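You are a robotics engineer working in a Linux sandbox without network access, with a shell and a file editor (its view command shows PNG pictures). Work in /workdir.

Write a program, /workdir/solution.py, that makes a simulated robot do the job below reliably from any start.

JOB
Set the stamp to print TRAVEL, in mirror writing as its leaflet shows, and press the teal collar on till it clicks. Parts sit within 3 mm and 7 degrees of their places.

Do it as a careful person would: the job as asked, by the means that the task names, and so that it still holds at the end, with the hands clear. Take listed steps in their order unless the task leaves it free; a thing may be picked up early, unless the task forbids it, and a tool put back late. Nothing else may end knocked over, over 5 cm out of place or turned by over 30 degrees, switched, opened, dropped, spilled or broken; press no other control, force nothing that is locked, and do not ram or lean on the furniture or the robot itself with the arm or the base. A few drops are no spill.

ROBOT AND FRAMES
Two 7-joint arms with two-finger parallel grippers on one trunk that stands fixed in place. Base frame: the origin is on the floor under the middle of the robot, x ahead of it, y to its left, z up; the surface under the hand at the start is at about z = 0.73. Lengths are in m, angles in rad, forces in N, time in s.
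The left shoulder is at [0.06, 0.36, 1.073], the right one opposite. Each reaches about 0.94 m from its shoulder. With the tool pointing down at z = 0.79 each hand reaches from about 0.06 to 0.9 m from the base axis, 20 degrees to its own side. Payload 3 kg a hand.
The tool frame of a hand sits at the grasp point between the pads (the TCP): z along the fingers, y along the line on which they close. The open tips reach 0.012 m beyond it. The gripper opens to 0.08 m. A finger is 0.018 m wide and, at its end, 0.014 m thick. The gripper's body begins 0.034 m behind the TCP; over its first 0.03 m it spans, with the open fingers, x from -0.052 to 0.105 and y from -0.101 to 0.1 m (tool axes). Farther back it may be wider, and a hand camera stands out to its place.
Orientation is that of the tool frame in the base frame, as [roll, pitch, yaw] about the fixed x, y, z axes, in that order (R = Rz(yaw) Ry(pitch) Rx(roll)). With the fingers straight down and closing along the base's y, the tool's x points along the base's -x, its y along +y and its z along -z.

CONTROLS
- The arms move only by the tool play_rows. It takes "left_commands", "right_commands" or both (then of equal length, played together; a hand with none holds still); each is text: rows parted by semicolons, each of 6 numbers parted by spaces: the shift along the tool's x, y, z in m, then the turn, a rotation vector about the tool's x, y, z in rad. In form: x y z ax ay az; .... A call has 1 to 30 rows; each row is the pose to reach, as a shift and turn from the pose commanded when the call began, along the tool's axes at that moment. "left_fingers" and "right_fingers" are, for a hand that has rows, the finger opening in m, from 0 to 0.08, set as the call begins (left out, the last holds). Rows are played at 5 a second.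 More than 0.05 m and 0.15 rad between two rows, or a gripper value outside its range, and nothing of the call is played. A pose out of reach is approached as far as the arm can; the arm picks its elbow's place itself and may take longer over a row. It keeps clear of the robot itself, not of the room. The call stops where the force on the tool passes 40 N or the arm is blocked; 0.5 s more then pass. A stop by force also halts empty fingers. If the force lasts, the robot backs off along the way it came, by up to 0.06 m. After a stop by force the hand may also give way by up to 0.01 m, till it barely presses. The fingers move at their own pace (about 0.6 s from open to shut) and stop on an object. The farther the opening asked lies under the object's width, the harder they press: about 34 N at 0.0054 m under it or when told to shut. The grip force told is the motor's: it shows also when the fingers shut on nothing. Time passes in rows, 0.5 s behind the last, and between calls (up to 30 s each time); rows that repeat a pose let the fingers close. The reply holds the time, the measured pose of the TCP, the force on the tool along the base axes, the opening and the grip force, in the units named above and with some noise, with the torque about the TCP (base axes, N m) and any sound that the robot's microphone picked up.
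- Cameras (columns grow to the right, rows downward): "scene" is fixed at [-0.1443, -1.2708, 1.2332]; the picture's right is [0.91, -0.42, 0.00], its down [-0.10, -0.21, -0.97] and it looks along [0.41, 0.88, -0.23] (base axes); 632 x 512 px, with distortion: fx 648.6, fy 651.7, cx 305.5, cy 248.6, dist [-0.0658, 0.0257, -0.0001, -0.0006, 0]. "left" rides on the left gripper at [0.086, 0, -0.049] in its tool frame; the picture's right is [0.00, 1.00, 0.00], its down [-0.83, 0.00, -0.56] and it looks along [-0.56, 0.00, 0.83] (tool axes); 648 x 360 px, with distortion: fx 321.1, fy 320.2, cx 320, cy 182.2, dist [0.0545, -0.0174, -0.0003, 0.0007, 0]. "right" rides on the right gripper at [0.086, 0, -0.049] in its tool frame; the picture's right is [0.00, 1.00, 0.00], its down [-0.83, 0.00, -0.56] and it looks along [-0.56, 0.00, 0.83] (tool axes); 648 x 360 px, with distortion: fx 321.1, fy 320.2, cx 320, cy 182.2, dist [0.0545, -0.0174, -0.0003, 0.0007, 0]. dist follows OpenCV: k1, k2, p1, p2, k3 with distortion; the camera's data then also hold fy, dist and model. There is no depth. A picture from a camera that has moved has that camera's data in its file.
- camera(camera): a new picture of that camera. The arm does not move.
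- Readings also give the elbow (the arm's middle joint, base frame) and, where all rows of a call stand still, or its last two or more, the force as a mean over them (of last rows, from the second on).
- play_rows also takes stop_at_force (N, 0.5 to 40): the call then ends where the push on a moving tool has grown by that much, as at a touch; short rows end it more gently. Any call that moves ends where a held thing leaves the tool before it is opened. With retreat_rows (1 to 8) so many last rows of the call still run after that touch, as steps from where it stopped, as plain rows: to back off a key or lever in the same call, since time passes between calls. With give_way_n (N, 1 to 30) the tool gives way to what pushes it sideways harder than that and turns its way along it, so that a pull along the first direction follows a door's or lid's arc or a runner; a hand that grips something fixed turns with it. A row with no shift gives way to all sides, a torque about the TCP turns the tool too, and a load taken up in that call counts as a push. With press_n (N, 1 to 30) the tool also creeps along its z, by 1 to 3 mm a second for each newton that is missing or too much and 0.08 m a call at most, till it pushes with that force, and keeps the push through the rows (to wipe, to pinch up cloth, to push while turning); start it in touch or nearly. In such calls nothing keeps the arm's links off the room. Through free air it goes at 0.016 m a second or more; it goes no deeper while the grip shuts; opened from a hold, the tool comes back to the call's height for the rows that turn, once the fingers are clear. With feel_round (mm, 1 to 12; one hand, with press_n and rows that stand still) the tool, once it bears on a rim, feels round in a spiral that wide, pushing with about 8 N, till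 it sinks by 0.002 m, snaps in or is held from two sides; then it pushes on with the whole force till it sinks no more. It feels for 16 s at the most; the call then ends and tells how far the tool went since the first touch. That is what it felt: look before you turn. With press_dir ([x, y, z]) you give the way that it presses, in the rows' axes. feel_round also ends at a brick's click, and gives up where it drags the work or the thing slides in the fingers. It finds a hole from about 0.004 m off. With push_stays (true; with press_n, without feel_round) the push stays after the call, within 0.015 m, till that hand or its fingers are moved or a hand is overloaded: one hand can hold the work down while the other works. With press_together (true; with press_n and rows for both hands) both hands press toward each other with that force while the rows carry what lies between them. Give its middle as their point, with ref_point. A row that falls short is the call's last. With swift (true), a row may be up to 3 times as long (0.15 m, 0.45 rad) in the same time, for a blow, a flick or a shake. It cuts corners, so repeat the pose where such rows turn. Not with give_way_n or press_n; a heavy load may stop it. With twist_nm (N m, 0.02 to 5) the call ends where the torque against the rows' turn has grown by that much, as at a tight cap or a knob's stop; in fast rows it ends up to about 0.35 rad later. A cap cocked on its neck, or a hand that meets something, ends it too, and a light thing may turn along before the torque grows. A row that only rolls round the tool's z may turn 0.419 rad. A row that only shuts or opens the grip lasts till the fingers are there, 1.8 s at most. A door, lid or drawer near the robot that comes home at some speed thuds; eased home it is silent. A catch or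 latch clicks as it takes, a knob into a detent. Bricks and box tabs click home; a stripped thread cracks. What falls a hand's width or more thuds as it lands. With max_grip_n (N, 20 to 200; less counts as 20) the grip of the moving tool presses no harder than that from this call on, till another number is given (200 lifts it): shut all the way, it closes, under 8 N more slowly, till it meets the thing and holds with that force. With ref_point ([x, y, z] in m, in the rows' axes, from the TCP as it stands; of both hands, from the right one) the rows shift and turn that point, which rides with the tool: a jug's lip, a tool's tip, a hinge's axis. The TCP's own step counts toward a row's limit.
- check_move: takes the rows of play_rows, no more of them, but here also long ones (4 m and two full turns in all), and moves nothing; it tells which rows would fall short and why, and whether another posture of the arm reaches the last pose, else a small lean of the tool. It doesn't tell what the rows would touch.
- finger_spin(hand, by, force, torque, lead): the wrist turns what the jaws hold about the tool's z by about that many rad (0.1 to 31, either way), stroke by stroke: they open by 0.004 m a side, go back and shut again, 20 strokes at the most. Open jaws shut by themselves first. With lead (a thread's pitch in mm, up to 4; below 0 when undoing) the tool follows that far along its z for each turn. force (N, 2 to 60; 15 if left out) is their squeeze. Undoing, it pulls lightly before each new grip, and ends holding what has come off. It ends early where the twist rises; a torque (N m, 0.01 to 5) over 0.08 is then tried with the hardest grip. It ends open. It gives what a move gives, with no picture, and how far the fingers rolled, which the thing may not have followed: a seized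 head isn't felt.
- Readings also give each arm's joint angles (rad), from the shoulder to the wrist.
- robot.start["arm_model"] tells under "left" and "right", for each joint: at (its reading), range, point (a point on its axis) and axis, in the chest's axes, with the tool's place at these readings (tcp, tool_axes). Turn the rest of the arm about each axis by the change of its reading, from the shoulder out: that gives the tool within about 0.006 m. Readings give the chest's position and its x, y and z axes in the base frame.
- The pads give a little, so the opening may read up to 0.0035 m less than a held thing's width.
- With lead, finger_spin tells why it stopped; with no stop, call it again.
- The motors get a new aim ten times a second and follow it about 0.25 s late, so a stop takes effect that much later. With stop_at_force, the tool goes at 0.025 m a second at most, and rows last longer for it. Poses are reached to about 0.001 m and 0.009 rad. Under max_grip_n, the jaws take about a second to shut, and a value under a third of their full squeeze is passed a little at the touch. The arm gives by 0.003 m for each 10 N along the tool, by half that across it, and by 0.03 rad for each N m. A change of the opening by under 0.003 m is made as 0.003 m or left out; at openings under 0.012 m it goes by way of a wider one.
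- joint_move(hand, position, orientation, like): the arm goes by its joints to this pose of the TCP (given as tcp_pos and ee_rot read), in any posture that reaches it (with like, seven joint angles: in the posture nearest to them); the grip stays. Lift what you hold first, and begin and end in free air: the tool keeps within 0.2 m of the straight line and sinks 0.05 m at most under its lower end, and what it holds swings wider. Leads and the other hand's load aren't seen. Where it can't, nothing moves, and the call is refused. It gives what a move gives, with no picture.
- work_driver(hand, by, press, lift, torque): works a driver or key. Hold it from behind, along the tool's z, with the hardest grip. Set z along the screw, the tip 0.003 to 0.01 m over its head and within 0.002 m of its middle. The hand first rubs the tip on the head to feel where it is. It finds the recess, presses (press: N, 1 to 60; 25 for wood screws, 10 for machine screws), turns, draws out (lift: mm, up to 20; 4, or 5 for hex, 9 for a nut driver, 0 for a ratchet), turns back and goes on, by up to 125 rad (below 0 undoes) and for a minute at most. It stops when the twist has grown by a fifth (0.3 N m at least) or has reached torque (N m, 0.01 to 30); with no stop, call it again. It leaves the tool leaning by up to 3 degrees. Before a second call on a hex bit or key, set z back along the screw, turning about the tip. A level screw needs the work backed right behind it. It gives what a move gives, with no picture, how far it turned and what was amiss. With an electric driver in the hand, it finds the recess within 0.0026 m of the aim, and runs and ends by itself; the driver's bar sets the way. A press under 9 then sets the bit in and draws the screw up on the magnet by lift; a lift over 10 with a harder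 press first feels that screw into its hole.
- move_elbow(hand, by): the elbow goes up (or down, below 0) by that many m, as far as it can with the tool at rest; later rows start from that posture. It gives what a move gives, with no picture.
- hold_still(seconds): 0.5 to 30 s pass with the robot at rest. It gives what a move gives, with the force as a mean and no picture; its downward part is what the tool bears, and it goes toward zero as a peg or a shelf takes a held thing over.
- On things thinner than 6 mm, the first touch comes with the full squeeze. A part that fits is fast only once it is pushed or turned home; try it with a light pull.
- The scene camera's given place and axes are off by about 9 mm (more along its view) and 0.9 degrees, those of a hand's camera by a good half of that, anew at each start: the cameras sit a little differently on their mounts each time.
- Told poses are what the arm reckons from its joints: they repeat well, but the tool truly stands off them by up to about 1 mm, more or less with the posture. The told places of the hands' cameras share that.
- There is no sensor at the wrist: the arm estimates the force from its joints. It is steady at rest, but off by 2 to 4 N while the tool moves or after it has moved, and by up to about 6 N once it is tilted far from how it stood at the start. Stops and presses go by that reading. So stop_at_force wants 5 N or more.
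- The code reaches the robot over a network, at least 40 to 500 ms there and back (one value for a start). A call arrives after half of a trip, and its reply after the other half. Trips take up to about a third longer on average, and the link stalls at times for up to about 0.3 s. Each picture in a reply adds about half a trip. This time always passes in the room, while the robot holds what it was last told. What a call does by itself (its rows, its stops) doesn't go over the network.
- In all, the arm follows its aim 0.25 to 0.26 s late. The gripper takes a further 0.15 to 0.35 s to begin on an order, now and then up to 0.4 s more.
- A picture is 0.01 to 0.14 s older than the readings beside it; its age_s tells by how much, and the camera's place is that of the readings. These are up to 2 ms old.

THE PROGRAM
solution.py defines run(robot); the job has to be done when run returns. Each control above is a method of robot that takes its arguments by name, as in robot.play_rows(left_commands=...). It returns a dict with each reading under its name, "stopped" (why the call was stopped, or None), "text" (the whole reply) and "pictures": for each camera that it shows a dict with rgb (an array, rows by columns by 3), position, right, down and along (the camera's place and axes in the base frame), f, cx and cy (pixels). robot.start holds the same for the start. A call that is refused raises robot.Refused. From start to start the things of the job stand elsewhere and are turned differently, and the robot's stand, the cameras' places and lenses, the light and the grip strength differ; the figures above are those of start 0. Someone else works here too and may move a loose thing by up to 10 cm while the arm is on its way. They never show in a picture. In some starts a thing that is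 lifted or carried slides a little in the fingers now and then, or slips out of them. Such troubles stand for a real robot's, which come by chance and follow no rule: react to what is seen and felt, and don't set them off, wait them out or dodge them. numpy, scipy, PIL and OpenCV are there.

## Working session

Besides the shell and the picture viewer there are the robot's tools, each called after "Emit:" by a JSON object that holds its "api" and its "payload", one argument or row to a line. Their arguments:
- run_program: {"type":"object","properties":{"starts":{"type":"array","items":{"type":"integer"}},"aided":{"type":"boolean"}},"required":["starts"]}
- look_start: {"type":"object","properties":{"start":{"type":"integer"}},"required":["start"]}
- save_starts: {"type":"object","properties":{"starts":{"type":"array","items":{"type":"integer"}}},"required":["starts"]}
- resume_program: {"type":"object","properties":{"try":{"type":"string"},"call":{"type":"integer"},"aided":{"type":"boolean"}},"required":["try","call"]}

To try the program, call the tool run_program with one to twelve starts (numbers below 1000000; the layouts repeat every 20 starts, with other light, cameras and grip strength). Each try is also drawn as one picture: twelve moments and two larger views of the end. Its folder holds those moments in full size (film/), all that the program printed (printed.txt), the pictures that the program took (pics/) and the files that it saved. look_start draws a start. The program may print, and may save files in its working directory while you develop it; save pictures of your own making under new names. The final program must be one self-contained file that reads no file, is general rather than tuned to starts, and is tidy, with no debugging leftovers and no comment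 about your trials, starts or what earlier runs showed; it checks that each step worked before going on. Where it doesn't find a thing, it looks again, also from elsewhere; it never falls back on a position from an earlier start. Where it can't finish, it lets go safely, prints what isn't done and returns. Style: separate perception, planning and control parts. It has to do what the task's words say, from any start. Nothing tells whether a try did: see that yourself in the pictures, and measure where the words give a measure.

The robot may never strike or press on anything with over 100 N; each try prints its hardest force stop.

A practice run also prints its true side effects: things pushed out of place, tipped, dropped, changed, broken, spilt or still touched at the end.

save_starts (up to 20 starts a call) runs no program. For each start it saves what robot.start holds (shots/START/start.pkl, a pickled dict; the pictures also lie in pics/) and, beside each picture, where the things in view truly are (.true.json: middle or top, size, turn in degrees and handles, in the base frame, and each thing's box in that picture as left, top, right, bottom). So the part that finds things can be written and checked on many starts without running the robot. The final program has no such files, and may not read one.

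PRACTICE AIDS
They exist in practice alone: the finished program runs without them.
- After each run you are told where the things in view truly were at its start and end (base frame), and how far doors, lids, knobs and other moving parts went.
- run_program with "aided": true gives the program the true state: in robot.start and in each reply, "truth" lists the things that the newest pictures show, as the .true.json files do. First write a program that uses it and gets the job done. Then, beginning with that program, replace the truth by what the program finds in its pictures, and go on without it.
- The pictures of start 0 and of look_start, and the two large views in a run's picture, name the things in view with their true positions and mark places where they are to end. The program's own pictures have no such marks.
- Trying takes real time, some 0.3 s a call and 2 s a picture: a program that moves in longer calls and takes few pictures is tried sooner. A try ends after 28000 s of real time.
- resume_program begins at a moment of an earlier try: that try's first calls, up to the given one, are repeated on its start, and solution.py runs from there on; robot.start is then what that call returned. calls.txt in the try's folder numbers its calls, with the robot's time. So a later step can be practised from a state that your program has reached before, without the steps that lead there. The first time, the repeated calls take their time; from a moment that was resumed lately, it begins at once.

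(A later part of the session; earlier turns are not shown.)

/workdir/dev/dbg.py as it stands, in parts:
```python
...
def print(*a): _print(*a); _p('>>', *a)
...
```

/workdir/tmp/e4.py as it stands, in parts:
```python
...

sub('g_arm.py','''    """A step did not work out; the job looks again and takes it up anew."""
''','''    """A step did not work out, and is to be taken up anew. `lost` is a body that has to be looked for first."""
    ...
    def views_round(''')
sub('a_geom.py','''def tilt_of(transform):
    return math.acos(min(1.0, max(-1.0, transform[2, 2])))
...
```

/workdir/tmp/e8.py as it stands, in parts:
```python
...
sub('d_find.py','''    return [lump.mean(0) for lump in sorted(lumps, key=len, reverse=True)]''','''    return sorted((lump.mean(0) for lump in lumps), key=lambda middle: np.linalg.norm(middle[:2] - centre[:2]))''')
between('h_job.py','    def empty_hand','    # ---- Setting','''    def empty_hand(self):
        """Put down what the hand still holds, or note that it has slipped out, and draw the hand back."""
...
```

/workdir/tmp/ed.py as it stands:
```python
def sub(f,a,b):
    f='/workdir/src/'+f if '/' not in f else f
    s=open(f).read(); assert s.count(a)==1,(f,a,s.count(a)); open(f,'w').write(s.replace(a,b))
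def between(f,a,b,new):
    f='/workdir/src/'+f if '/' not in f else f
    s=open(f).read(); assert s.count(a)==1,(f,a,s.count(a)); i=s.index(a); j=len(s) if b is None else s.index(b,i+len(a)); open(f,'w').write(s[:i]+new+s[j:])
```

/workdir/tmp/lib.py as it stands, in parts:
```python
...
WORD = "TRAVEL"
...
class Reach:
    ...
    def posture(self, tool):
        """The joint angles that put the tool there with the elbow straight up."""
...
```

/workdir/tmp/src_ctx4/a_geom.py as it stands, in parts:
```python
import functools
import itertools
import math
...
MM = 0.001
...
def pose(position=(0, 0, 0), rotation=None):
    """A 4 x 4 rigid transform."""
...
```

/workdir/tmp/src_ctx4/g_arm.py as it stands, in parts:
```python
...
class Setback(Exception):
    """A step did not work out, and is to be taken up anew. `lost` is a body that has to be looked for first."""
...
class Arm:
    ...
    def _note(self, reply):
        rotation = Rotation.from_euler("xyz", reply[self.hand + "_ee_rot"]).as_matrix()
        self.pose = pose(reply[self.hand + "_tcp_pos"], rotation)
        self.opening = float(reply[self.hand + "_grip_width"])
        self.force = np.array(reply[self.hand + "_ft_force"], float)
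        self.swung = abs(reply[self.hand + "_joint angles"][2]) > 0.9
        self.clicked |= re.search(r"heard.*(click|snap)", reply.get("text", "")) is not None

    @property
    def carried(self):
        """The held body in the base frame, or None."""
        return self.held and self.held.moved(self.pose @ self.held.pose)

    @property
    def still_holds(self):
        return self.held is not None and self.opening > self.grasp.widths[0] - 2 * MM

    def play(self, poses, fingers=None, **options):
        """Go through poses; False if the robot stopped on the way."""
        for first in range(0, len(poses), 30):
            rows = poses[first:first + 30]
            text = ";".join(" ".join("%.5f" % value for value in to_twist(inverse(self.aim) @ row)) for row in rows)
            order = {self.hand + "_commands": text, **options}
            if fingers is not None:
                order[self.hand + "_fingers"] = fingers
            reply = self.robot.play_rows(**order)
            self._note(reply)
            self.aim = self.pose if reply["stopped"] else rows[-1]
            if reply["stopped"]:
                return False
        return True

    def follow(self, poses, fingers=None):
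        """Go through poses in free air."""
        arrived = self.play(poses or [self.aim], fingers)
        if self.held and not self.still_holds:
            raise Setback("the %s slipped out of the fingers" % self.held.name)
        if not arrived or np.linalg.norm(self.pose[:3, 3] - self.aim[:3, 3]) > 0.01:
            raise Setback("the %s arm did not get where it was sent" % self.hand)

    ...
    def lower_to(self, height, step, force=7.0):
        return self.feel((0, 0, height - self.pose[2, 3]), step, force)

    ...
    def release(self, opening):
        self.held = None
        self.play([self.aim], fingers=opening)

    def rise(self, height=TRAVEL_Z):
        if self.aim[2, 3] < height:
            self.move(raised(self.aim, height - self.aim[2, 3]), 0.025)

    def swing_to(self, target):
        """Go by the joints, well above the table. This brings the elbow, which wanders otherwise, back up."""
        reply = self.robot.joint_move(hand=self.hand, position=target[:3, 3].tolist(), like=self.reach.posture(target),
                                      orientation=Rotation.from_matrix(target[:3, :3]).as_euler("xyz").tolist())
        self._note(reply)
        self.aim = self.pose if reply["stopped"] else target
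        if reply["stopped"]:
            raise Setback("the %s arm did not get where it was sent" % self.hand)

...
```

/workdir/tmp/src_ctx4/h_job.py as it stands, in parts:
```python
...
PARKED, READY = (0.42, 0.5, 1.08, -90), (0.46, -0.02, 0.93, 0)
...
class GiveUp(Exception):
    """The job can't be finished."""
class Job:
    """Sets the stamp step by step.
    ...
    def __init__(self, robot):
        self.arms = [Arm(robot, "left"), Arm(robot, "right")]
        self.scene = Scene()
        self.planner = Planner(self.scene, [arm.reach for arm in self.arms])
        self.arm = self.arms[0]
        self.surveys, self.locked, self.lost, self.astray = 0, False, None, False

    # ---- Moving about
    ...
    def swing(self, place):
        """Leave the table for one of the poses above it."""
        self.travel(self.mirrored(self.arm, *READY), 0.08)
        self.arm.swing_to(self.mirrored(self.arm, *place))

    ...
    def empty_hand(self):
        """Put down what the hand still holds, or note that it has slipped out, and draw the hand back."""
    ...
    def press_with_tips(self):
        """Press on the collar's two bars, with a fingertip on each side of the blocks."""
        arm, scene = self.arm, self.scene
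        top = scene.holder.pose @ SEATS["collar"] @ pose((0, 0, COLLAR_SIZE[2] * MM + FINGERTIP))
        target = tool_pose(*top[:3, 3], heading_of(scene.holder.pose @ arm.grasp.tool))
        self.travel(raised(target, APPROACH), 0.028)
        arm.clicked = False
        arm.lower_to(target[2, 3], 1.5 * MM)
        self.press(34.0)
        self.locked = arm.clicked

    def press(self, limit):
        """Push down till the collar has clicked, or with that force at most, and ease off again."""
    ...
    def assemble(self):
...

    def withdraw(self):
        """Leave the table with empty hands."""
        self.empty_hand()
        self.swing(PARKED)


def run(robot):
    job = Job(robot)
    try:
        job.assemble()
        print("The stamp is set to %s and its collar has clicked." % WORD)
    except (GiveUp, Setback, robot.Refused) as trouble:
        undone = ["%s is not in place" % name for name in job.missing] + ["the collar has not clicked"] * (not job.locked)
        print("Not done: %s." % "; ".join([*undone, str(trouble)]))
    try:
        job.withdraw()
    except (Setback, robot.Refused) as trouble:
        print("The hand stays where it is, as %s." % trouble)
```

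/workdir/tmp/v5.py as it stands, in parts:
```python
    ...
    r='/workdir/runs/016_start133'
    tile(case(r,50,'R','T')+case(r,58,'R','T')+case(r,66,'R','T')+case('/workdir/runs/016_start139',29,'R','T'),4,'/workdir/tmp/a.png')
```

```bash
cd /workdir && cut -c1-200 runs/018_start131/trace.txt | head -130
```

```text
 survey S(0.5014 0.3649 0.0 yaw -85.0) O(0.5512 -0.1905 0.0 yaw -95.0) holder(0.4763 0.1261 0.0 yaw 62.8) collar(0.5303 0.0829 0.0 yaw 60.9) T(0.4958 0.1641 11.7 yaw 62.8) R(0.4883 0.1493 11.7 yaw 62.
== collar #29 t 860
 take right collar (0.5303 0.0829 0.0 yaw 60.9) heading -90 cost 1.0
    fit #32 p12 m 0.99 collar 0.99 1.00 n640 [ 0.1  0.2 -0.5  1.9 -0.7  0.8]
  width 0.0156
     #36 t 907 in hand collar [-0.6 59.6  8.5] tilt 180
    fit #39 p13 m 0.98 collar 0.98 1.00 n641 [ 1.8 -0.  -0.5  1.8 -0.4 16.5]
    fit #39 p13 m 0.21 collar 0.76 0.27 n575 [ 1.5 -0.8 -0.6  1.7 -0.5 16.5]
    fit #39 p13 m 0.15 collar 0.70 0.21 n631 [-1.   0.5 -0.6  1.6  0.5 15.9]
== collar #39 t 910
 calibrate right
    fit #41 p14 m 0.82 holder 0.99 0.96 n206 [-0.6  0.8 -0.4 -0.4  0.2  6.1] | T 0.87 | R 0.84 | A 0.95 | V 0.98 | E 1.00 | L 0.98
    fit #43 p15 m 0.73 holder 0.83 0.80 n300 [ 0.3 -1.4 -0.1  0.5  1.5 -2.9] | T 0.98 | R 0.98 | A 0.96 | V 0.91 | E 1.00 | L 1.00
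    fit #45 p16 m 0.83 holder 0.89 0.96 n207 [ 0.6  0.5 -0.4  0.4 -0.1 -5.9] | T 0.89 | R 0.88 | A 0.95 | V 0.94 | E 0.85 | L 0.85
    fit #47 p17 m 0.69 holder 0.85 0.93 n270 [-0.1  0.7  0.2 -0.2 -0.9  4.6] | T 1.00 | R 0.95 | A 0.29 | V 0.95 | E 0.99 | L 0.94
    fit #47 p17 m 0.73 holder 0.84 0.93 n969 [-0.3 -0.4 -0.2 -0.2  4.2  2. ] | T 0.87 | R 0.91 | A 0.88 | V 0.94 | E 0.94 | L 0.91
    fit #47 p17 m 0.86 holder 0.98 0.94 n207 [ 0.   0.2 -0.2 -0.2  0.   2.7] | T 0.87 | R 0.86 | A 0.92 | V 0.98 | E 0.83 | L 0.98
    fit #47 p17 m 0.76 holder 0.89 0.80 n293 [ 0.1 -0.2  0.1  0.2  1.6 -1. ] | T 0.98 | R 0.98 | A 0.98 | V 0.98 | E 1.00 | L 1.00
    fit #47 p17 m 0.83 holder 0.90 0.98 n206 [-0.2  0.2 -0.2  0.5  0.1 -5.5] | T 0.80 | R 0.87 | A 0.95 | V 0.95 | E 0.85 | L 0.85
    fit #47 p17 m 0.75 holder 0.81 0.94 n287 [-0.2 -0.2  0.5  0.2 -0.7 -2.1] | T 0.98 | R 0.95 | A 0.98 | V 0.93 | E 0.99 | L 0.96
  eye [ 2.07 -1.12  6.93  3.56  6.53  5.22]
== collar #47 t 928
 take right collar (0.5605 0.0817 0.0 yaw 60.9) heading -0 cost 0.0
    fit #50 p18 m 0.83 collar 0.87 0.95 n621 [ 1.2  0.2 -0.4  0.   0.4  1.2]
     #55 t 947 truth collar ([0.561, 0.083, 0.735], 61.0, 180)
  width 0.0450
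     #56 t 950 in hand collar [ 0.7 -0.   9. ] tilt 180
    fit #57 p19 m 0.83 holder 0.95 0.92 n61 [ 0.7  0.3 -0.   0.   0.7 -6. ] | T 0.00 | R 0.70 | A 0.93 | V 0.87 | E 1.00 | L 0.98
    fit #57 p19 m 0.86 collar 0.86 1.00 n354 [-0.1 -0.2 -1.3  3.  17.2  0.5]
  entered [ 0.7  -0.09 28.53  3.57  2.23 -3.48]
  entered [ 0.61 -0.46 21.93 -0.62 -3.77 -0.55]
  press
   #69 t 965 z 35.1 F [-0.2, 1.5, -0.1] w 0.045  
   #70 t 966 z 34.2 F [1.1, 1.7, 0.6] w 0.045  
   #71 t 967 z 33.9 F [1.2, 2.0, 3.2] w 0.045  
   #72 t 968 z 33.8 F [1.1, 2.0, 3.7] w 0.045  
   #73 t 969 z 33.7 F [0.3, 1.3, 4.7] w 0.045  
   #74 t 970 z 33.2 F [-0.9, 1.4, 7.1] w 0.045  
   #75 t 970 z 33.2 F [-2.5, -0.5, 10.5] w 0.045  
   #76 t 971 z 33.2 F [-2.9, -1.0, 12.4] w 0.045  
   #77 t 972 z 33.2 F [-3.4, -2.1, 12.8] w 0.045  
   #78 t 973 z 33.2 F [-3.7, -2.3, 14.3] w 0.045  
   #79 t 974 z 33.1 F [-5.5, -4.6, 16.9] w 0.045  
   #80 t 974 z 33.1 F [-5.7, -5.1, 17.6] w 0.045  
   #81 t 975 z 33.1 F [-5.8, -5.3, 19.8] w 0.045  
   #82 t 976 z 33.1 F [-6.6, -6.2, 22.1] w 0.045  
   #83 t 977 z 33.1 F [-7.2, -7.0, 23.0] w 0.045  
   #84 t 978 z 33.0 F [-8.6, -8.5, 27.2] w 0.045  
   #85 t 979 z 33.1 F [-1.1, 0.3, 1.8] w 0.045  
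  pressed clicked False
     #86 t 980 truth collar ([0.476, 0.127, 0.755], 63.0, 180)
    fit #89 p20 m 0.96 holder 0.84 0.82 n38 [-0.2 -0.1 -0.1  0.  -0.1  2.9] | T 0.96 | R 1.00 | A 1.00 | V 0.95 | E 1.00 | L 0.96 | collar 0.00
    fit #89 p20 m 0.98 T 0.98 1.00 n107 [-0.7  0.4  0.1 -0.2 -0.  -0.4] | R 1.00 | A 1.00 | V 0.95 | E 1.00 | L 0.98 | collar 0.00
  misplaced []
   #91 t 990 z 41.5 F [0.6, 1.0, 2.2] w 0.0281 stopped in row 24 (right hand): the force on the tool changed by as much as 
  press
   #92 t 991 z 41.4 F [0.7, 0.9, 4.0] w 0.0281  
   #93 t 992 z 41.4 F [1.0, 2.3, 6.0] w 0.0281  
   #94 t 993 z 41.4 F [0.3, 1.5, 8.2] w 0.0281  
   #95 t 994 z 41.4 F [-0.2, 0.8, 10.0] w 0.0281  
   #96 t 994 z 41.4 F [-0.9, 0.0, 12.2] w 0.0281  
   #97 t 995 z 41.4 F [-1.6, -0.9, 14.3] w 0.0281  
   #98 t 996 z 41.4 F [-2.4, -1.7, 16.5] w 0.0281  
   #99 t 997 z 41.4 F [-2.9, -2.6, 18.6] w 0.0281  
   #100 t 998 z 41.4 F [-3.7, -3.4, 20.7] w 0.0281  
   #101 t 998 z 41.4 F [-4.3, -4.2, 22.9] w 0.0281  
   #102 t 999 z 41.4 F [-4.9, -5.0, 24.8] w 0.0281  
   #103 t 1000 z 41.3 F [-5.6, -5.8, 27.1] w 0.0281  
   #104 t 1001 z 41.3 F [-6.4, -6.7, 29.2] w 0.0281  
   #105 t 1002 z 41.3 F [-6.9, -7.5, 31.2] w 0.0281  
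   #106 t 1003 z 41.3 F [-7.6, -8.3, 33.4] w 0.0281  
   #107 t 1004 z 41.3 F [-8.2, -9.0, 35.4] w 0.0281  
   #108 t 1004 z 41.6 F [0.8, 0.9, 3.4] w 0.0281  
  pressed clicked False
    fit #111 p21 m 0.97 holder 0.82 0.77 n38 [ 0.  -0.  -0.   0.  -0.   1.9] | T 0.96 | R 1.00 | A 1.00 | V 0.98 | E 1.00 | L 1.00 | collar 0.00
    fit #111 p21 m 0.98 T 0.98 1.00 n107 [-0.6  0.2  0.1 -0.1  0.  -1.1] | R 0.98 | A 0.98 | V 0.98 | E 1.00 | L 1.00 | collar 0.00
  misplaced []
  press
   #114 t 1015 z 41.6 F [-0.4, 0.5, 4.9] w 0.0281  
   #115 t 1016 z 41.6 F [-1.8, 0.7, 7.1] w 0.0281  
   #116 t 1016 z 41.6 F [-1.5, 2.1, 8.6] w 0.0281  
   #117 t 1017 z 41.6 F [-2.1, 1.1, 10.7] w 0.0281  
   #118 t 1018 z 41.6 F [-2.8, 0.4, 12.8] w 0.0281  
   #119 t 1019 z 41.6 F [-3.5, -0.5, 14.9] w 0.0281  
   #120 t 1020 z 41.6 F [-4.2, -1.2, 17.0] w 0.0281  
   #121 t 1021 z 41.6 F [-4.9, -2.1, 19.1] w 0.0281  
   #122 t 1021 z 41.6 F [-5.5, -2.8, 21.2] w 0.0281  
   #123 t 1022 z 41.6 F [-6.3, -3.8, 23.4] w 0.0281  
   #124 t 1023 z 41.5 F [-6.9, -4.5, 25.5] w 0.0281  
   #125 t 1024 z 41.5 F [-7.5, -5.4, 27.6] w 0.0281  
   #126 t 1025 z 41.5 F [-8.2, -6.2, 29.6] w 0.0281  
   #127 t 1026 z 41.5 F [-8.9, -6.9, 31.7] w 0.0281  
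   #128 t 1026 z 41.5 F [-9.6, -7.7, 33.9] w 0.0281  
   #129 t 1027 z 41.5 F [-10.1, -8.4, 35.9] w 0.0281  
   #130 t 1028 z 41.6 F [-1.3, 2.9, 2.4] w 0.0281  
  pressed clicked False
    fit #133 p22 m 0.97 holder 0.87 0.86 n38 [ 0.5  0.1 -0.  -0.   0.1  1.1] | T 0.96 | R 1.00 | A 1.00 | V 0.98 | E 1.00 | L 0.94 | collar 0.00
    fit #133 p22 m 0.99 T 0.98 1.00 n108 [-0.6  0.1  0.1 -0.   0.  -1. ] | R 1.00 | A 1.00 | V 0.98 | E 1.00 | L 0.98 | collar 0.00
  misplaced []
  press
   #136 t 1039 z 41.3 F [-0.8, -0.2, 6.7] w 0.0281  
   #137 t 1040 z 41.3 F [-1.5, -0.9, 8.9] w 0.0281  
   #138 t 1040 z 41.3 F [-2.2, -1.7, 10.8] w 0.0281  
   #139 t 1041 z 41.3 F [-2.8, -2.6, 13.0] w 0.0281  
   #140 t 1042 z 41.3 F [-3.1, -3.3, 15.1] w 0.0281  
   #141 t 1043 z 41.3 F [-3.6, -3.8, 17.2] w 0.0281  
   #142 t 1044 z 41.3 F [-1.9, -4.4, 18.8] w 0.0281  
   #143 t 1045 z 41.3 F [-2.8, -5.5, 20.9] w 0.0281  
   #144 t 1046 z 41.3 F [-3.6, -6.0, 23.0] w 0.0281  
   #145 t 1046 z 41.3 F [-3.0, -4.4, 24.2] w 0.0281  
   #146 t 1047 z 41.2 F [-3.7, -5.1, 26.2] w 0.0281  
   #147 t 1048 z 41.2 F [-4.4, -6.0, 28.3] w 0.0281  
   #148 t 1049 z 41.2 F [-5.0, -6.8, 30.3] w 0.0281  
   #149 t 1050 z 41.2 F [-5.7, -7.6, 32.5] w 0.0281  
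   #150 t 1050 z 41.2 F [-6.5, -8.4, 34.6] w 0.0281  
   #151 t 1051 z 41.3 F [0.5, 0.8, 2.8] w 0.0281  
  pressed clicked False
    fit #154 p23 m 0.97 holder 0.87 0.86 n38 [ 0.1 -0.  -0.   0.  -0.   0.6] | T 0.96 | R 1.00 | A 1.00 | V 1.00 | E 1.00 | L 0.96 | collar 0.00
    fit #154 p23 m 0.98 T 0.98 1.00 n108 [-0.8  0.   0.   0.   0.  -2.6] | R 1.00 | A 1.00 | V 1.00 | E 1.00 | L 0.94 | collar 0.00
  misplaced []
   #156 t 1061 z 41.4 F [0.0, 0.4, 1.0] w 0.0281 stopped in row 24 (right hand): the force on the tool changed by as much as 
  press
   #157 t 1062 z 41.4 F [-0.1, 0.2, 3.6] w 0.0281  
   #158 t 1062 z 41.4 F [-0.6, -0.5, 5.4] w 0.0281  
   #159 t 1063 z 41.4 F [-1.5, -1.5, 7.7] w 0.0281  
   #160 t 1064 z 41.4 F [-1.7, -2.0, 9.4] w 0.0281  
   #161 t 1065 z 41.4 F [-2.4, -3.0, 11.4] w 0.0281  
   #162 t 1066 z 41.4 F [-3.2, -4.0, 14.0] w 0.0281  
   #163 t 1067 z 41.4 F [-2.8, -2.6, 15.1] w 0.0281  
   #164 t 1068 z 41.4 F [-3.4, -3.3, 17.1] w 0.0281  
```

```bash
cd /workdir && cat > tmp/p1.py <<'E'
import sys; sys.path.insert(0,'/workdir/tmp')
from ed import *
sub('g_arm.py','''    @property
    def carried(self):''','''    def _call(self, control, **order):
        """Give the robot an order that moves the arm; False if it stopped on the way."""
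        try:
            reply = control(**order)
        except self.robot.Refused as refusal:
            raise Setback("the robot refused a move (%s)" % refusal) from refusal
        self._note(reply)
        return not reply["stopped"]

    @property
    def carried(self):''')
sub('g_arm.py','''            reply = self.robot.play_rows(**order)
            self._note(reply)
            self.aim = self.pose if reply["stopped"] else rows[-1]
            if reply["stopped"]:
                return False
''','''            arrived = self._call(self.robot.play_rows, **order)
            self.aim = rows[-1] if arrived else self.pose
            if not arrived:
                return False
''')
between('g_arm.py','''        reply = self.robot.joint_move(''','''            raise Setback(''','''        angles = Rotation.from_matrix(target[:3, :3]).as_euler("xyz")
        arrived = self._call(self.robot.joint_move, hand=self.hand, position=target[:3, 3].tolist(),
                             orientation=angles.tolist(), like=self.reach.posture(target))
        self.aim = target if arrived else self.pose
        if not arrived:
''')
sub('h_job.py','''        """Press on the collar's two bars, with a fingertip on each side of the blocks."""
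        arm, scene = self.arm, self.scene
''','''        """Press on the collar's two bars, with a fingertip on each side of the blocks."""
        arm, scene = self.arm, self.scene
        if self.pressings == 2:
            raise GiveUp("the collar does not click under a firm push")
        self.pressings += 1
''')
sub('h_job.py','self.press(34.0)','self.press(31.0)')
sub('h_job.py','''        self.surveys, self.locked, self.lost, self.astray = 0, False, None, False
''','''        self.surveys = self.pressings = 0
        self.locked, self.lost, self.astray = False, None, False
''')
between('h_job.py','''    def withdraw(self):''',None,'''    def withdraw(self):
        """Leave the table with empty hands. What can't be put on a free place is let down where it is."""
        arm = self.arm
        with contextlib.suppress(Setback):
            self.empty_hand()
        if arm.held:
            arm.lower_to(arm.pose[2, 3] - arm.carried.lowest, 3 * MM, force=5.0)
            arm.release(arm.grasp.opening)
            arm.rise()
        self.swing(PARKED)


def run(robot):
    job = Job(robot)
    try:
        job.assemble()
        print("The stamp is set to %s and its collar has clicked." % WORD)
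    except (GiveUp, Setback) as trouble:
        undone = ["%s is not in place" % name for name in job.missing] + ["the collar has not clicked"] * (not job.locked)
        print("Not done: %s." % "; ".join([*undone, str(trouble)]))
    finally:
        try:
            job.withdraw()
        except Setback as trouble:
            print("The hand stays where it is, as %s." % trouble)
''')
sub('a_geom.py','import functools\n','import contextlib\nimport functools\n')
E
python3 tmp/p1.py; python3 build.py dev/dbg.py
```

```text
(no output)
```

Emit:
{"api": "run_program", "payload": {
  "starts": [140,141,142,143,144,145,146,147,148,149],
  "aided": true
}}

```text
start 140: the program ran to its end; ended at 486 s after 211 calls; force stops 0; side effects: none; picture: runs/019_start140/film.png
truly, at the start (base frame, m): type holder middle [0.379, 0.301, 0.743], turned 78.0 degrees; letter l block middle [0.514, 0.368, 0.744], turned 157.0 degrees; letter e block middle [0.477, 0.194, 0.744], turned -22.0 degrees; letter v block middle [0.372, -0.119, 0.744], turned 53.0 degrees; letter a block middle [0.482, -0.035, 0.744], turned 141.0 degrees; letter r block middle [0.512, -0.096, 0.744], turned -90.0 degrees; letter t block middle [0.505, 0.261, 0.744], turned -155.0 degrees; locking collar middle [0.396, 0.084, 0.734], turned -27.0 degrees; stamp leaflet middle [0.683, 0.057, 0.863], turned -89.0 degrees; letter s block middle [0.502, 0.315, 0.744], turned -85.0 degrees; letter o block middle [0.552, -0.24, 0.744], turned -96.0 degrees
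truly, at the end (base frame, m): type holder middle [0.379, 0.302, 0.743], turned 78.0 degrees; letter l block middle [0.37, 0.261, 0.756], turned 78.0 degrees; letter e block middle [0.373, 0.277, 0.756], turned 78.0 degrees; letter v block middle [0.377, 0.293, 0.756], turned 78.0 degrees; letter a block middle [0.381, 0.311, 0.756], turned 78.0 degrees; letter r block middle [0.384, 0.327, 0.756], turned 77.0 degrees; letter t block middle [0.388, 0.344, 0.756], turned 77.0 degrees; locking collar middle [0.379, 0.302, 0.755], turned -102.0 degrees; tape hub middle [0.4, -0.487, 0.757], turned -90.0 degrees; tape hub middle [0.484, -0.487, 0.757], turned -90.0 degrees; tape hub middle [0.4, -0.403, 0.757], turned -90.0 degrees; tape hub middle [0.484, -0.403, 0.757], turned -90.0 degrees; hub block middle [0.442, -0.445, 0.739], turned -90.0 degrees; letter s block middle [0.502, 0.315, 0.744], turned -85.0 degrees; dispenser leaflet middle [0.731, -0.66, 0.863], turned -90.0 degrees; letter o block middle [0.552, -0.24, 0.744], turned -96.0 degrees
The stamp is set to TRAVEL and its collar has clicked.

start 141: the program ran to its end; ended at 517 s after 239 calls; force stops 0; side effects: none; picture: runs/019_start141/film.png
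truly, at the start (base frame, m): type holder middle [0.361, 0.008, 0.743], turned 69.0 degrees; letter l block middle [0.414, 0.267, 0.744], turned 97.0 degrees; letter e block middle [0.45, 0.072, 0.744], turned -10.0 degrees; letter v block middle [0.611, 0.002, 0.744], turned -7.0 degrees; letter a block middle [0.279, 0.048, 0.744], turned -107.0 degrees; letter r block middle [0.62, -0.061, 0.744], turned -176.0 degrees; letter t block middle [0.484, 0.148, 0.744], turned 173.0 degrees; locking collar middle [0.365, -0.228, 0.734], turned -154.0 degrees; letter o block middle [0.552, -0.24, 0.744], turned -96.0 degrees; stamp leaflet middle [0.757, -0.032, 0.863], turned -86.0 degrees; letter s block middle [0.502, 0.315, 0.744], turned -85.0 degrees; tape hub middle [0.484, -0.403, 0.757], turned -90.0 degrees; tape hub middle [0.4, -0.403, 0.757], turned -90.0 degrees; hub block middle [0.442, -0.445, 0.739], turned -90.0 degrees
truly, at the end (base frame, m): type holder middle [0.361, 0.008, 0.743], turned 69.0 degrees; letter l block middle [0.346, -0.031, 0.756], turned 69.0 degrees; letter e block middle [0.351, -0.017, 0.756], turned 69.0 degrees; letter v block middle [0.357, -0.001, 0.756], turned 69.0 degrees; letter a block middle [0.364, 0.016, 0.756], turned 69.0 degrees; letter r block middle [0.37, 0.032, 0.756], turned 69.0 degrees; letter t block middle [0.375, 0.047, 0.756], turned 69.0 degrees; locking collar middle [0.361, 0.008, 0.755], turned -111.0 degrees; tape hub middle [0.4, -0.487, 0.757], turned -90.0 degrees; tape hub middle [0.484, -0.487, 0.757], turned -90.0 degrees; tape hub middle [0.4, -0.403, 0.757], turned -90.0 degrees; tape hub middle [0.484, -0.403, 0.757], turned -90.0 degrees; hub block middle [0.442, -0.445, 0.739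], turned -90.0 degrees; letter s block middle [0.502, 0.315, 0.744], turned -85.0 degrees; dispenser leaflet middle [0.731, -0.66, 0.863], turned -90.0 degrees; letter o block middle [0.552, -0.24, 0.744], turned -96.0 degrees
Again, as the fingers did not find the T.
The stamp is set to TRAVEL and its collar has clicked.

start 142: the program ran to its end; ended at 475 s after 242 calls; force stops 0; side effects: none; picture: runs/019_start142/film.png
truly, at the start (base frame, m): type holder middle [0.509, 0.192, 0.743], turned 43.0 degrees; letter l block middle [0.383, 0.249, 0.744], turned 105.0 degrees; letter e block middle [0.504, 0.075, 0.744], turned 44.0 degrees; letter v block middle [0.282, 0.016, 0.744], turned 132.0 degrees; letter a block middle [0.618, 0.102, 0.744], turned -57.0 degrees; letter r block middle [0.397, 0.121, 0.744], turned 2.0 degrees; letter t block middle [0.697, 0.346, 0.744], turned 154.0 degrees; locking collar middle [0.418, -0.13, 0.734], turned -82.0 degrees; letter s block middle [0.502, 0.415, 0.744], turned -85.0 degrees; letter o block middle [0.552, -0.14, 0.744], turned -96.0 degrees; stamp leaflet middle [0.757, 0.094, 0.863], turned -88.0 degrees; tape hub middle [0.484, -0.303, 0.757], turned -90.0 degrees; tape hub middle [0.4, -0.303, 0.757], turned -90.0 degrees; tape hub middle [0.484, -0.387, 0.757], turned -90.0 degrees; hub block middle [0.442, -0.345, 0.739], turned -90.0 degrees
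truly, at the end (base frame, m): type holder middle [0.509, 0.192, 0.743], turned 44.0 degrees; letter l block middle [0.479, 0.162, 0.756], turned 43.0 degrees; letter e block middle [0.49, 0.174, 0.756], turned 43.0 degrees; letter v block middle [0.503, 0.185, 0.756], turned 43.0 degrees; letter a block middle [0.515, 0.198, 0.756], turned 43.0 degrees; letter r block middle [0.528, 0.209, 0.756], turned 43.0 degrees; letter t block middle [0.54, 0.221, 0.756], turned 44.0 degrees; locking collar middle [0.509, 0.192, 0.755], turned -136.0 degrees; tape hub middle [0.4, -0.387, 0.757], turned -90.0 degrees; tape hub middle [0.484, -0.387, 0.757], turned -90.0 degrees; letter s block middle [0.502, 0.415, 0.744], turned -85.0 degrees; hub block middle [0.442, -0.345, 0.739], turned -90.0 degrees; tape hub middle [0.4, -0.303, 0.757], turned -90.0 degrees; tape hub middle [0.484, -0.303, 0.757], turned -90.0 degrees; dispenser leaflet middle [0.731, -0.56, 0.863], turned -90.0 degrees
Again, as the fingers did not find the R.
The stamp is set to TRAVEL and its collar has clicked.

start 143: the program ran to its end; ended at 980 s after 415 calls; force stops 0; side effects: none; picture: runs/019_start143/film.png
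truly, at the start (base frame, m): type holder middle [0.508, -0.035, 0.743], turned 156.0 degrees; letter l block middle [0.535, 0.104, 0.744], turned 36.0 degrees; letter e block middle [0.349, 0.096, 0.744], turned 142.0 degrees; letter v block middle [0.327, -0.31, 0.744], turned 86.0 degrees; letter a block middle [0.55, -0.119, 0.744], turned -45.0 degrees; letter r block middle [0.645, -0.229, 0.744], turned 146.0 degrees; letter t block middle [0.468, 0.114, 0.744], turned -99.0 degrees; locking collar middle [0.395, -0.192, 0.734], turned -29.0 degrees; letter s block middle [0.552, 0.215, 0.744], turned -85.0 degrees; letter o block middle [0.602, -0.34, 0.744], turned -96.0 degrees; stamp leaflet middle [0.78, 0.047, 0.863], turned -104.0 degrees; tape hub middle [0.534, -0.503, 0.757], turned -90.0 degrees; tape hub middle [0.45, -0.503, 0.757], turned -90.0 degrees; hub block middle [0.492, -0.545, 0.739], turned -90.0 degrees
truly, at the end (base frame, m): type holder middle [0.508, -0.035, 0.743], turned 156.0 degrees; letter l block middle [0.546, -0.052, 0.756], turned 156.0 degrees; letter e block middle [0.532, -0.046, 0.756], turned 157.0 degrees; letter v block middle [0.516, -0.039, 0.756], turned 157.0 degrees; letter a block middle [0.5, -0.032, 0.756], turned 157.0 degrees; letter r block middle [0.484, -0.025, 0.756], turned 157.0 degrees; letter t block middle [0.469, -0.018, 0.756], turned 157.0 degrees; locking collar middle [0.508, -0.035, 0.755], turned -23.0 degrees; tape hub middle [0.45, -0.503, 0.757], turned -90.0 degrees; tape hub middle [0.45, -0.587, 0.757], turned -90.0 degrees; tape hub middle [0.534, -0.503, 0.757], turned -90.0 degrees; hub block middle [0.492, -0.545, 0.739], turned -90.0 degrees; letter o block middle [0.602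, -0.34, 0.744], turned -96.0 degrees
Again, as the T does not stand as it seemed to.
Again, as the T does not stand as it seemed to.
Again, as the R slipped out of the fingers.
Again, as the R slipped out of the fingers.
Again, as the R slipped out of the fingers.
Again, as the holder is not to be seen.
Again, as the L slipped out of the fingers.
Again, as the L slipped out of the fingers.
The stamp is set to TRAVEL and its collar has clicked.

start 144: the program ran to its end; ended at 421 s after 228 calls; force stops 0; side effects: none; picture: runs/019_start144/film.png
truly, at the start (base frame, m): type holder middle [0.503, 0.173, 0.743], turned 4.0 degrees; letter l block middle [0.466, -0.004, 0.744], turned -77.0 degrees; letter e block middle [0.572, 0.299, 0.744], turned 49.0 degrees; letter v block middle [0.584, 0.092, 0.744], turned 129.0 degrees; letter a block middle [0.595, -0.034, 0.744], turned -83.0 degrees; letter r block middle [0.44, 0.098, 0.744], turned 68.0 degrees; letter t block middle [0.349, 0.028, 0.744], turned -55.0 degrees; locking collar middle [0.425, -0.2, 0.734], turned -7.0 degrees; letter s block middle [0.502, 0.315, 0.744], turned -85.0 degrees; letter o block middle [0.552, -0.24, 0.744], turned -96.0 degrees; stamp leaflet middle [0.747, 0.09, 0.863], turned -96.0 degrees; tape hub middle [0.484, -0.403, 0.757], turned -90.0 degrees; tape hub middle [0.4, -0.403, 0.757], turned -90.0 degrees
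truly, at the end (base frame, m): type holder middle [0.503, 0.173, 0.743], turned 4.0 degrees; letter l block middle [0.461, 0.171, 0.756], turned 3.0 degrees; letter e block middle [0.477, 0.172, 0.756], turned 3.0 degrees; letter v block middle [0.493, 0.172, 0.756], turned 3.0 degrees; letter a block middle [0.511, 0.174, 0.756], turned 3.0 degrees; letter r block middle [0.528, 0.175, 0.756], turned 3.0 degrees; letter t block middle [0.545, 0.176, 0.756], turned 3.0 degrees; locking collar middle [0.503, 0.173, 0.755], turned -177.0 degrees; tape hub middle [0.4, -0.487, 0.757], turned -90.0 degrees; tape hub middle [0.484, -0.487, 0.757], turned -90.0 degrees; tape hub middle [0.4, -0.403, 0.757], turned -90.0 degrees; tape hub middle [0.484, -0.403, 0.757], turned -90.0 degrees; hub block middle [0.442, -0.445, 0.739], turned -90.0 degrees; letter s block middle [0.502, 0.315, 0.744], turned -85.0 degrees; dispenser leaflet middle [0.731, -0.66, 0.863], turned -90.0 degrees; letter o block middle [0.552, -0.24, 0.744], turned -96.0 degrees
The stamp is set to TRAVEL and its collar has clicked.

start 145: the program ran to its end; ended at 444 s after 229 calls; force stops 0; side effects: none; picture: runs/019_start145/film.png
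truly, at the start (base frame, m): type holder middle [0.417, 0.039, 0.743], turned -63.0 degrees; letter l block middle [0.458, 0.27, 0.744], turned 114.0 degrees; letter e block middle [0.606, 0.319, 0.744], turned -171.0 degrees; letter v block middle [0.565, -0.068, 0.744], turned -175.0 degrees; letter a block middle [0.568, 0.027, 0.744], turned -31.0 degrees; letter r block middle [0.551, 0.147, 0.744], turned -117.0 degrees; letter t block middle [0.678, 0.286, 0.744], turned -75.0 degrees; locking collar middle [0.372, -0.201, 0.734], turned -179.0 degrees; letter s block middle [0.502, 0.315, 0.744], turned -85.0 degrees; letter o block middle [0.552, -0.24, 0.744], turned -96.0 degrees; stamp leaflet middle [0.776, 0.011, 0.863], turned -94.0 degrees; tape hub middle [0.484, -0.403, 0.757], turned -90.0 degrees
truly, at the end (base frame, m): type holder middle [0.417, 0.039, 0.743], turned -63.0 degrees; letter l block middle [0.436, 0.001, 0.756], turned 117.0 degrees; letter e block middle [0.429, 0.016, 0.756], turned 117.0 degrees; letter v block middle [0.421, 0.031, 0.756], turned 117.0 degrees; letter a block middle [0.413, 0.047, 0.756], turned 117.0 degrees; letter r block middle [0.406, 0.063, 0.756], turned 117.0 degrees; letter t block middle [0.398, 0.078, 0.756], turned 117.0 degrees; locking collar middle [0.417, 0.039, 0.755], turned -64.0 degrees; tape hub middle [0.4, -0.487, 0.757], turned -90.0 degrees; tape hub middle [0.484, -0.487, 0.757], turned -90.0 degrees; tape hub middle [0.4, -0.403, 0.757], turned -90.0 degrees; tape hub middle [0.484, -0.403, 0.757], turned -90.0 degrees; hub block middle [0.442, -0.445, 0.739], turned -90.0 degrees; letter s block middle [0.502, 0.315, 0.744], turned -85.0 degrees; dispenser leaflet middle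 [0.731, -0.66, 0.863], turned -90.0 degrees; letter o block middle [0.552, -0.24, 0.744], turned -96.0 degrees
Again, as the T has slid in the fingers.
The stamp is set to TRAVEL and its collar has clicked.

start 146: the program ran to its end; ended at 492 s after 248 calls; force stops 0; side effects: none; picture: runs/019_start146/film.png
truly, at the start (base frame, m): type holder middle [0.471, 0.124, 0.743], turned -54.0 degrees; letter l block middle [0.469, 0.003, 0.744], turned -129.0 degrees; letter e block middle [0.595, -0.188, 0.744], turned 168.0 degrees; letter v block middle [0.521, 0.019, 0.744], turned -23.0 degrees; letter a block middle [0.591, 0.258, 0.744], turned -113.0 degrees; letter r block middle [0.433, -0.072, 0.744], turned -29.0 degrees; letter t block middle [0.561, 0.178, 0.744], turned -17.0 degrees; locking collar middle [0.456, -0.181, 0.734], turned 83.0 degrees; stamp leaflet middle [0.739, -0.012, 0.863], turned -85.0 degrees; letter s block middle [0.502, 0.265, 0.744], turned -85.0 degrees; letter o block middle [0.552, -0.29, 0.744], turned -96.0 degrees
truly, at the end (base frame, m): type holder middle [0.471, 0.124, 0.743], turned -53.0 degrees; letter l block middle [0.496, 0.091, 0.756], turned 127.0 degrees; letter e block middle [0.487, 0.103, 0.756], turned 127.0 degrees; letter v block middle [0.477, 0.117, 0.756], turned 127.0 degrees; letter a block middle [0.466, 0.131, 0.756], turned 127.0 degrees; letter r block middle [0.455, 0.145, 0.756], turned 127.0 degrees; letter t block middle [0.445, 0.158, 0.756], turned 127.0 degrees; locking collar middle [0.471, 0.124, 0.755], turned 127.0 degrees; tape hub middle [0.4, -0.537, 0.757], turned -90.0 degrees; tape hub middle [0.4, -0.453, 0.757], turned -90.0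 degrees; tape hub middle [0.484, -0.537, 0.757], turned -90.0 degrees; tape hub middle [0.484, -0.453, 0.757], turned -90.0 degrees; hub block middle [0.442, -0.495, 0.739], turned -90.0 degrees; letter o block middle [0.552, -0.29, 0.744], turned -96.0 degrees; letter s block middle [0.502, 0.265, 0.744], turned -85.0 degrees
The stamp is set to TRAVEL and its collar has clicked.

start 147: the program ran to its end; ended at 447 s after 204 calls; force stops 0; side effects: none; picture: runs/019_start147/film.png
truly, at the start (base frame, m): type holder middle [0.438, 0.046, 0.743], turned -130.0 degrees; letter l block middle [0.52, 0.224, 0.744], turned -146.0 degrees; letter e block middle [0.461, 0.19, 0.744], turned -67.0 degrees; letter v block middle [0.447, -0.053, 0.744], turned 121.0 degrees; letter a block middle [0.396, 0.232, 0.744], turned -136.0 degrees; letter r block middle [0.404, 0.175, 0.744], turned -13.0 degrees; letter t block middle [0.387, 0.388, 0.744], turned -102.0 degrees; locking collar middle [0.379, -0.152, 0.734], turned 126.0 degrees; letter o block middle [0.552, -0.14, 0.744], turned -96.0 degrees; letter s block middle [0.502, 0.415, 0.744], turned -85.0 degrees; stamp leaflet middle [0.72, 0.219, 0.863], turned -98.0 degrees; tape hub middle [0.484, -0.303, 0.757], turned -90.0 degrees
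truly, at the end (base frame, m): type holder middle [0.438, 0.046, 0.743], turned -130.0 degrees; letter l block middle [0.41, 0.014, 0.756], turned 50.0 degrees; letter e block middle [0.421, 0.026, 0.756], turned 50.0 degrees; letter v block middle [0.431, 0.039, 0.756], turned 50.0 degrees; letter a block middle [0.443, 0.053, 0.756], turned 50.0 degrees; letter r block middle [0.454, 0.066, 0.756], turned 50.0 degrees; letter t block middle [0.465, 0.079, 0.756], turned 50.0 degrees; locking collar middle [0.438, 0.046, 0.755], turned 50.0 degrees; tape hub middle [0.4, -0.387, 0.757], turned -90.0 degrees; tape hub middle [0.484, -0.387, 0.757], turned -90.0 degrees; letter s block middle [0.502, 0.415, 0.744], turned -85.0 degrees; hub block middle [0.442, -0.345, 0.739], turned -90.0 degrees; tape hub middle [0.4, -0.303, 0.757], turned -90.0 degrees; tape hub middle [0.484, -0.303, 0.757], turned -90.0 degrees; dispenser leaflet middle [0.731, -0.56, 0.863], turned -90.0 degrees
Again, as the R does not stand as it seemed to.
The stamp is set to TRAVEL and its collar has clicked.

start 148: the program ran to its end; ended at 446 s after 242 calls; force stops 0; side effects: none; picture: runs/019_start148/film.png
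truly, at the start (base frame, m): type holder middle [0.462, 0.134, 0.743], turned -60.0 degrees; letter l block middle [0.435, 0.258, 0.744], turned -54.0 degrees; letter e block middle [0.612, 0.253, 0.744], turned -112.0 degrees; letter v block middle [0.615, 0.199, 0.744], turned 69.0 degrees; letter a block middle [0.629, -0.053, 0.744], turned 112.0 degrees; letter r block middle [0.569, 0.151, 0.744], turned 142.0 degrees; letter t block middle [0.719, 0.326, 0.744], turned 8.0 degrees; locking collar middle [0.438, -0.126, 0.734], turned -117.0 degrees; stamp leaflet middle [0.823, 0.042, 0.863], turned -85.0 degrees; letter o block middle [0.602, -0.24, 0.744], turned -96.0 degrees; letter s block middle [0.552, 0.315, 0.744], turned -85.0 degrees
truly, at the end (base frame, m): type holder middle [0.462, 0.134, 0.743], turned -60.0 degrees; letter l block middle [0.483, 0.098, 0.756], turned 120.0 degrees; letter e block middle [0.475, 0.112, 0.756], turned 120.0 degrees; letter v block middle [0.467, 0.126, 0.756], turned 120.0 degrees; letter a block middle [0.458, 0.142, 0.756], turned 120.0 degrees; letter r block middle [0.449, 0.157, 0.756], turned 120.0 degrees; letter t block middle [0.441, 0.171, 0.756], turned 120.0 degrees; locking collar middle [0.462, 0.134, 0.755], turned -60.0 degrees; tape hub middle [0.45, -0.487, 0.757], turned -90.0 degrees; tape hub middle [0.45, -0.403, 0.757], turned -90.0 degrees; tape hub middle [0.534, -0.487, 0.757], turned -90.0 degrees; hub block middle [0.492, -0.445, 0.739], turned -90.0 degrees; tape hub middle [0.534, -0.403, 0.757], turned -90.0 degrees; letter s block middle [0.552, 0.315, 0.744], turned -85.0 degrees
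Again, as the T has slid in the fingers.
The stamp is set to TRAVEL and its collar has clicked.

start 149: the program ran to its end; ended at 508 s after 234 calls; force stops 0; side effects: none; picture: runs/019_start149/film.png
truly, at the start (base frame, m): type holder middle [0.464, -0.201, 0.743], turned -99.0 degrees; letter l block middle [0.598, 0.292, 0.744], turned 29.0 degrees; letter e block middle [0.679, 0.318, 0.744], turned 38.0 degrees; letter v block middle [0.433, -0.098, 0.744], turned 175.0 degrees; letter a block middle [0.423, -0.025, 0.744], turned 36.0 degrees; letter r block middle [0.37, 0.049, 0.744], turned 178.0 degrees; letter t block middle [0.414, 0.128, 0.744], turned 32.0 degrees; locking collar middle [0.525, 0.185, 0.734], turned 66.0 degrees; letter s block middle [0.502, 0.315, 0.744], turned -85.0 degrees; letter o block middle [0.552, -0.24, 0.744], turned -96.0 degrees; stamp leaflet middle [0.762, 0.027, 0.863], turned -103.0 degrees; tape hub middle [0.484, -0.403, 0.757], turned -90.0 degrees; hub block middle [0.442, -0.445, 0.739], turned -90.0 degrees; tape hub middle [0.484, -0.487, 0.757], turned -90.0 degrees
truly, at the end (base frame, m): type holder middle [0.464, -0.201, 0.743], turned -99.0 degrees; letter l block middle [0.457, -0.243, 0.756], turned 81.0 degrees; letter e block middle [0.459, -0.227, 0.756], turned 81.0 degrees; letter v block middle [0.462, -0.21, 0.756], turned 81.0 degrees; letter a block middle [0.465, -0.193, 0.756], turned 81.0 degrees; letter r block middle [0.468, -0.176, 0.756], turned 81.0 degrees; letter t block middle [0.47, -0.159, 0.756], turned 81.0 degrees; locking collar middle [0.464, -0.201, 0.755], turned 81.0 degrees; tape hub middle [0.4, -0.487, 0.757], turned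 -90.0 degrees; tape hub middle [0.484, -0.487, 0.757], turned -90.0 degrees; tape hub middle [0.4, -0.403, 0.757], turned -90.0 degrees; tape hub middle [0.484, -0.403, 0.757], turned -90.0 degrees; hub block middle [0.442, -0.445, 0.739], turned -90.0 degrees; letter s block middle [0.502, 0.315, 0.744], turned -85.0 degrees; dispenser leaflet middle [0.731, -0.66, 0.863], turned -90.0 degrees; letter o block middle [0.552, -0.24, 0.744], turned -96.0 degrees
The stamp is set to TRAVEL and its collar has clicked.
```

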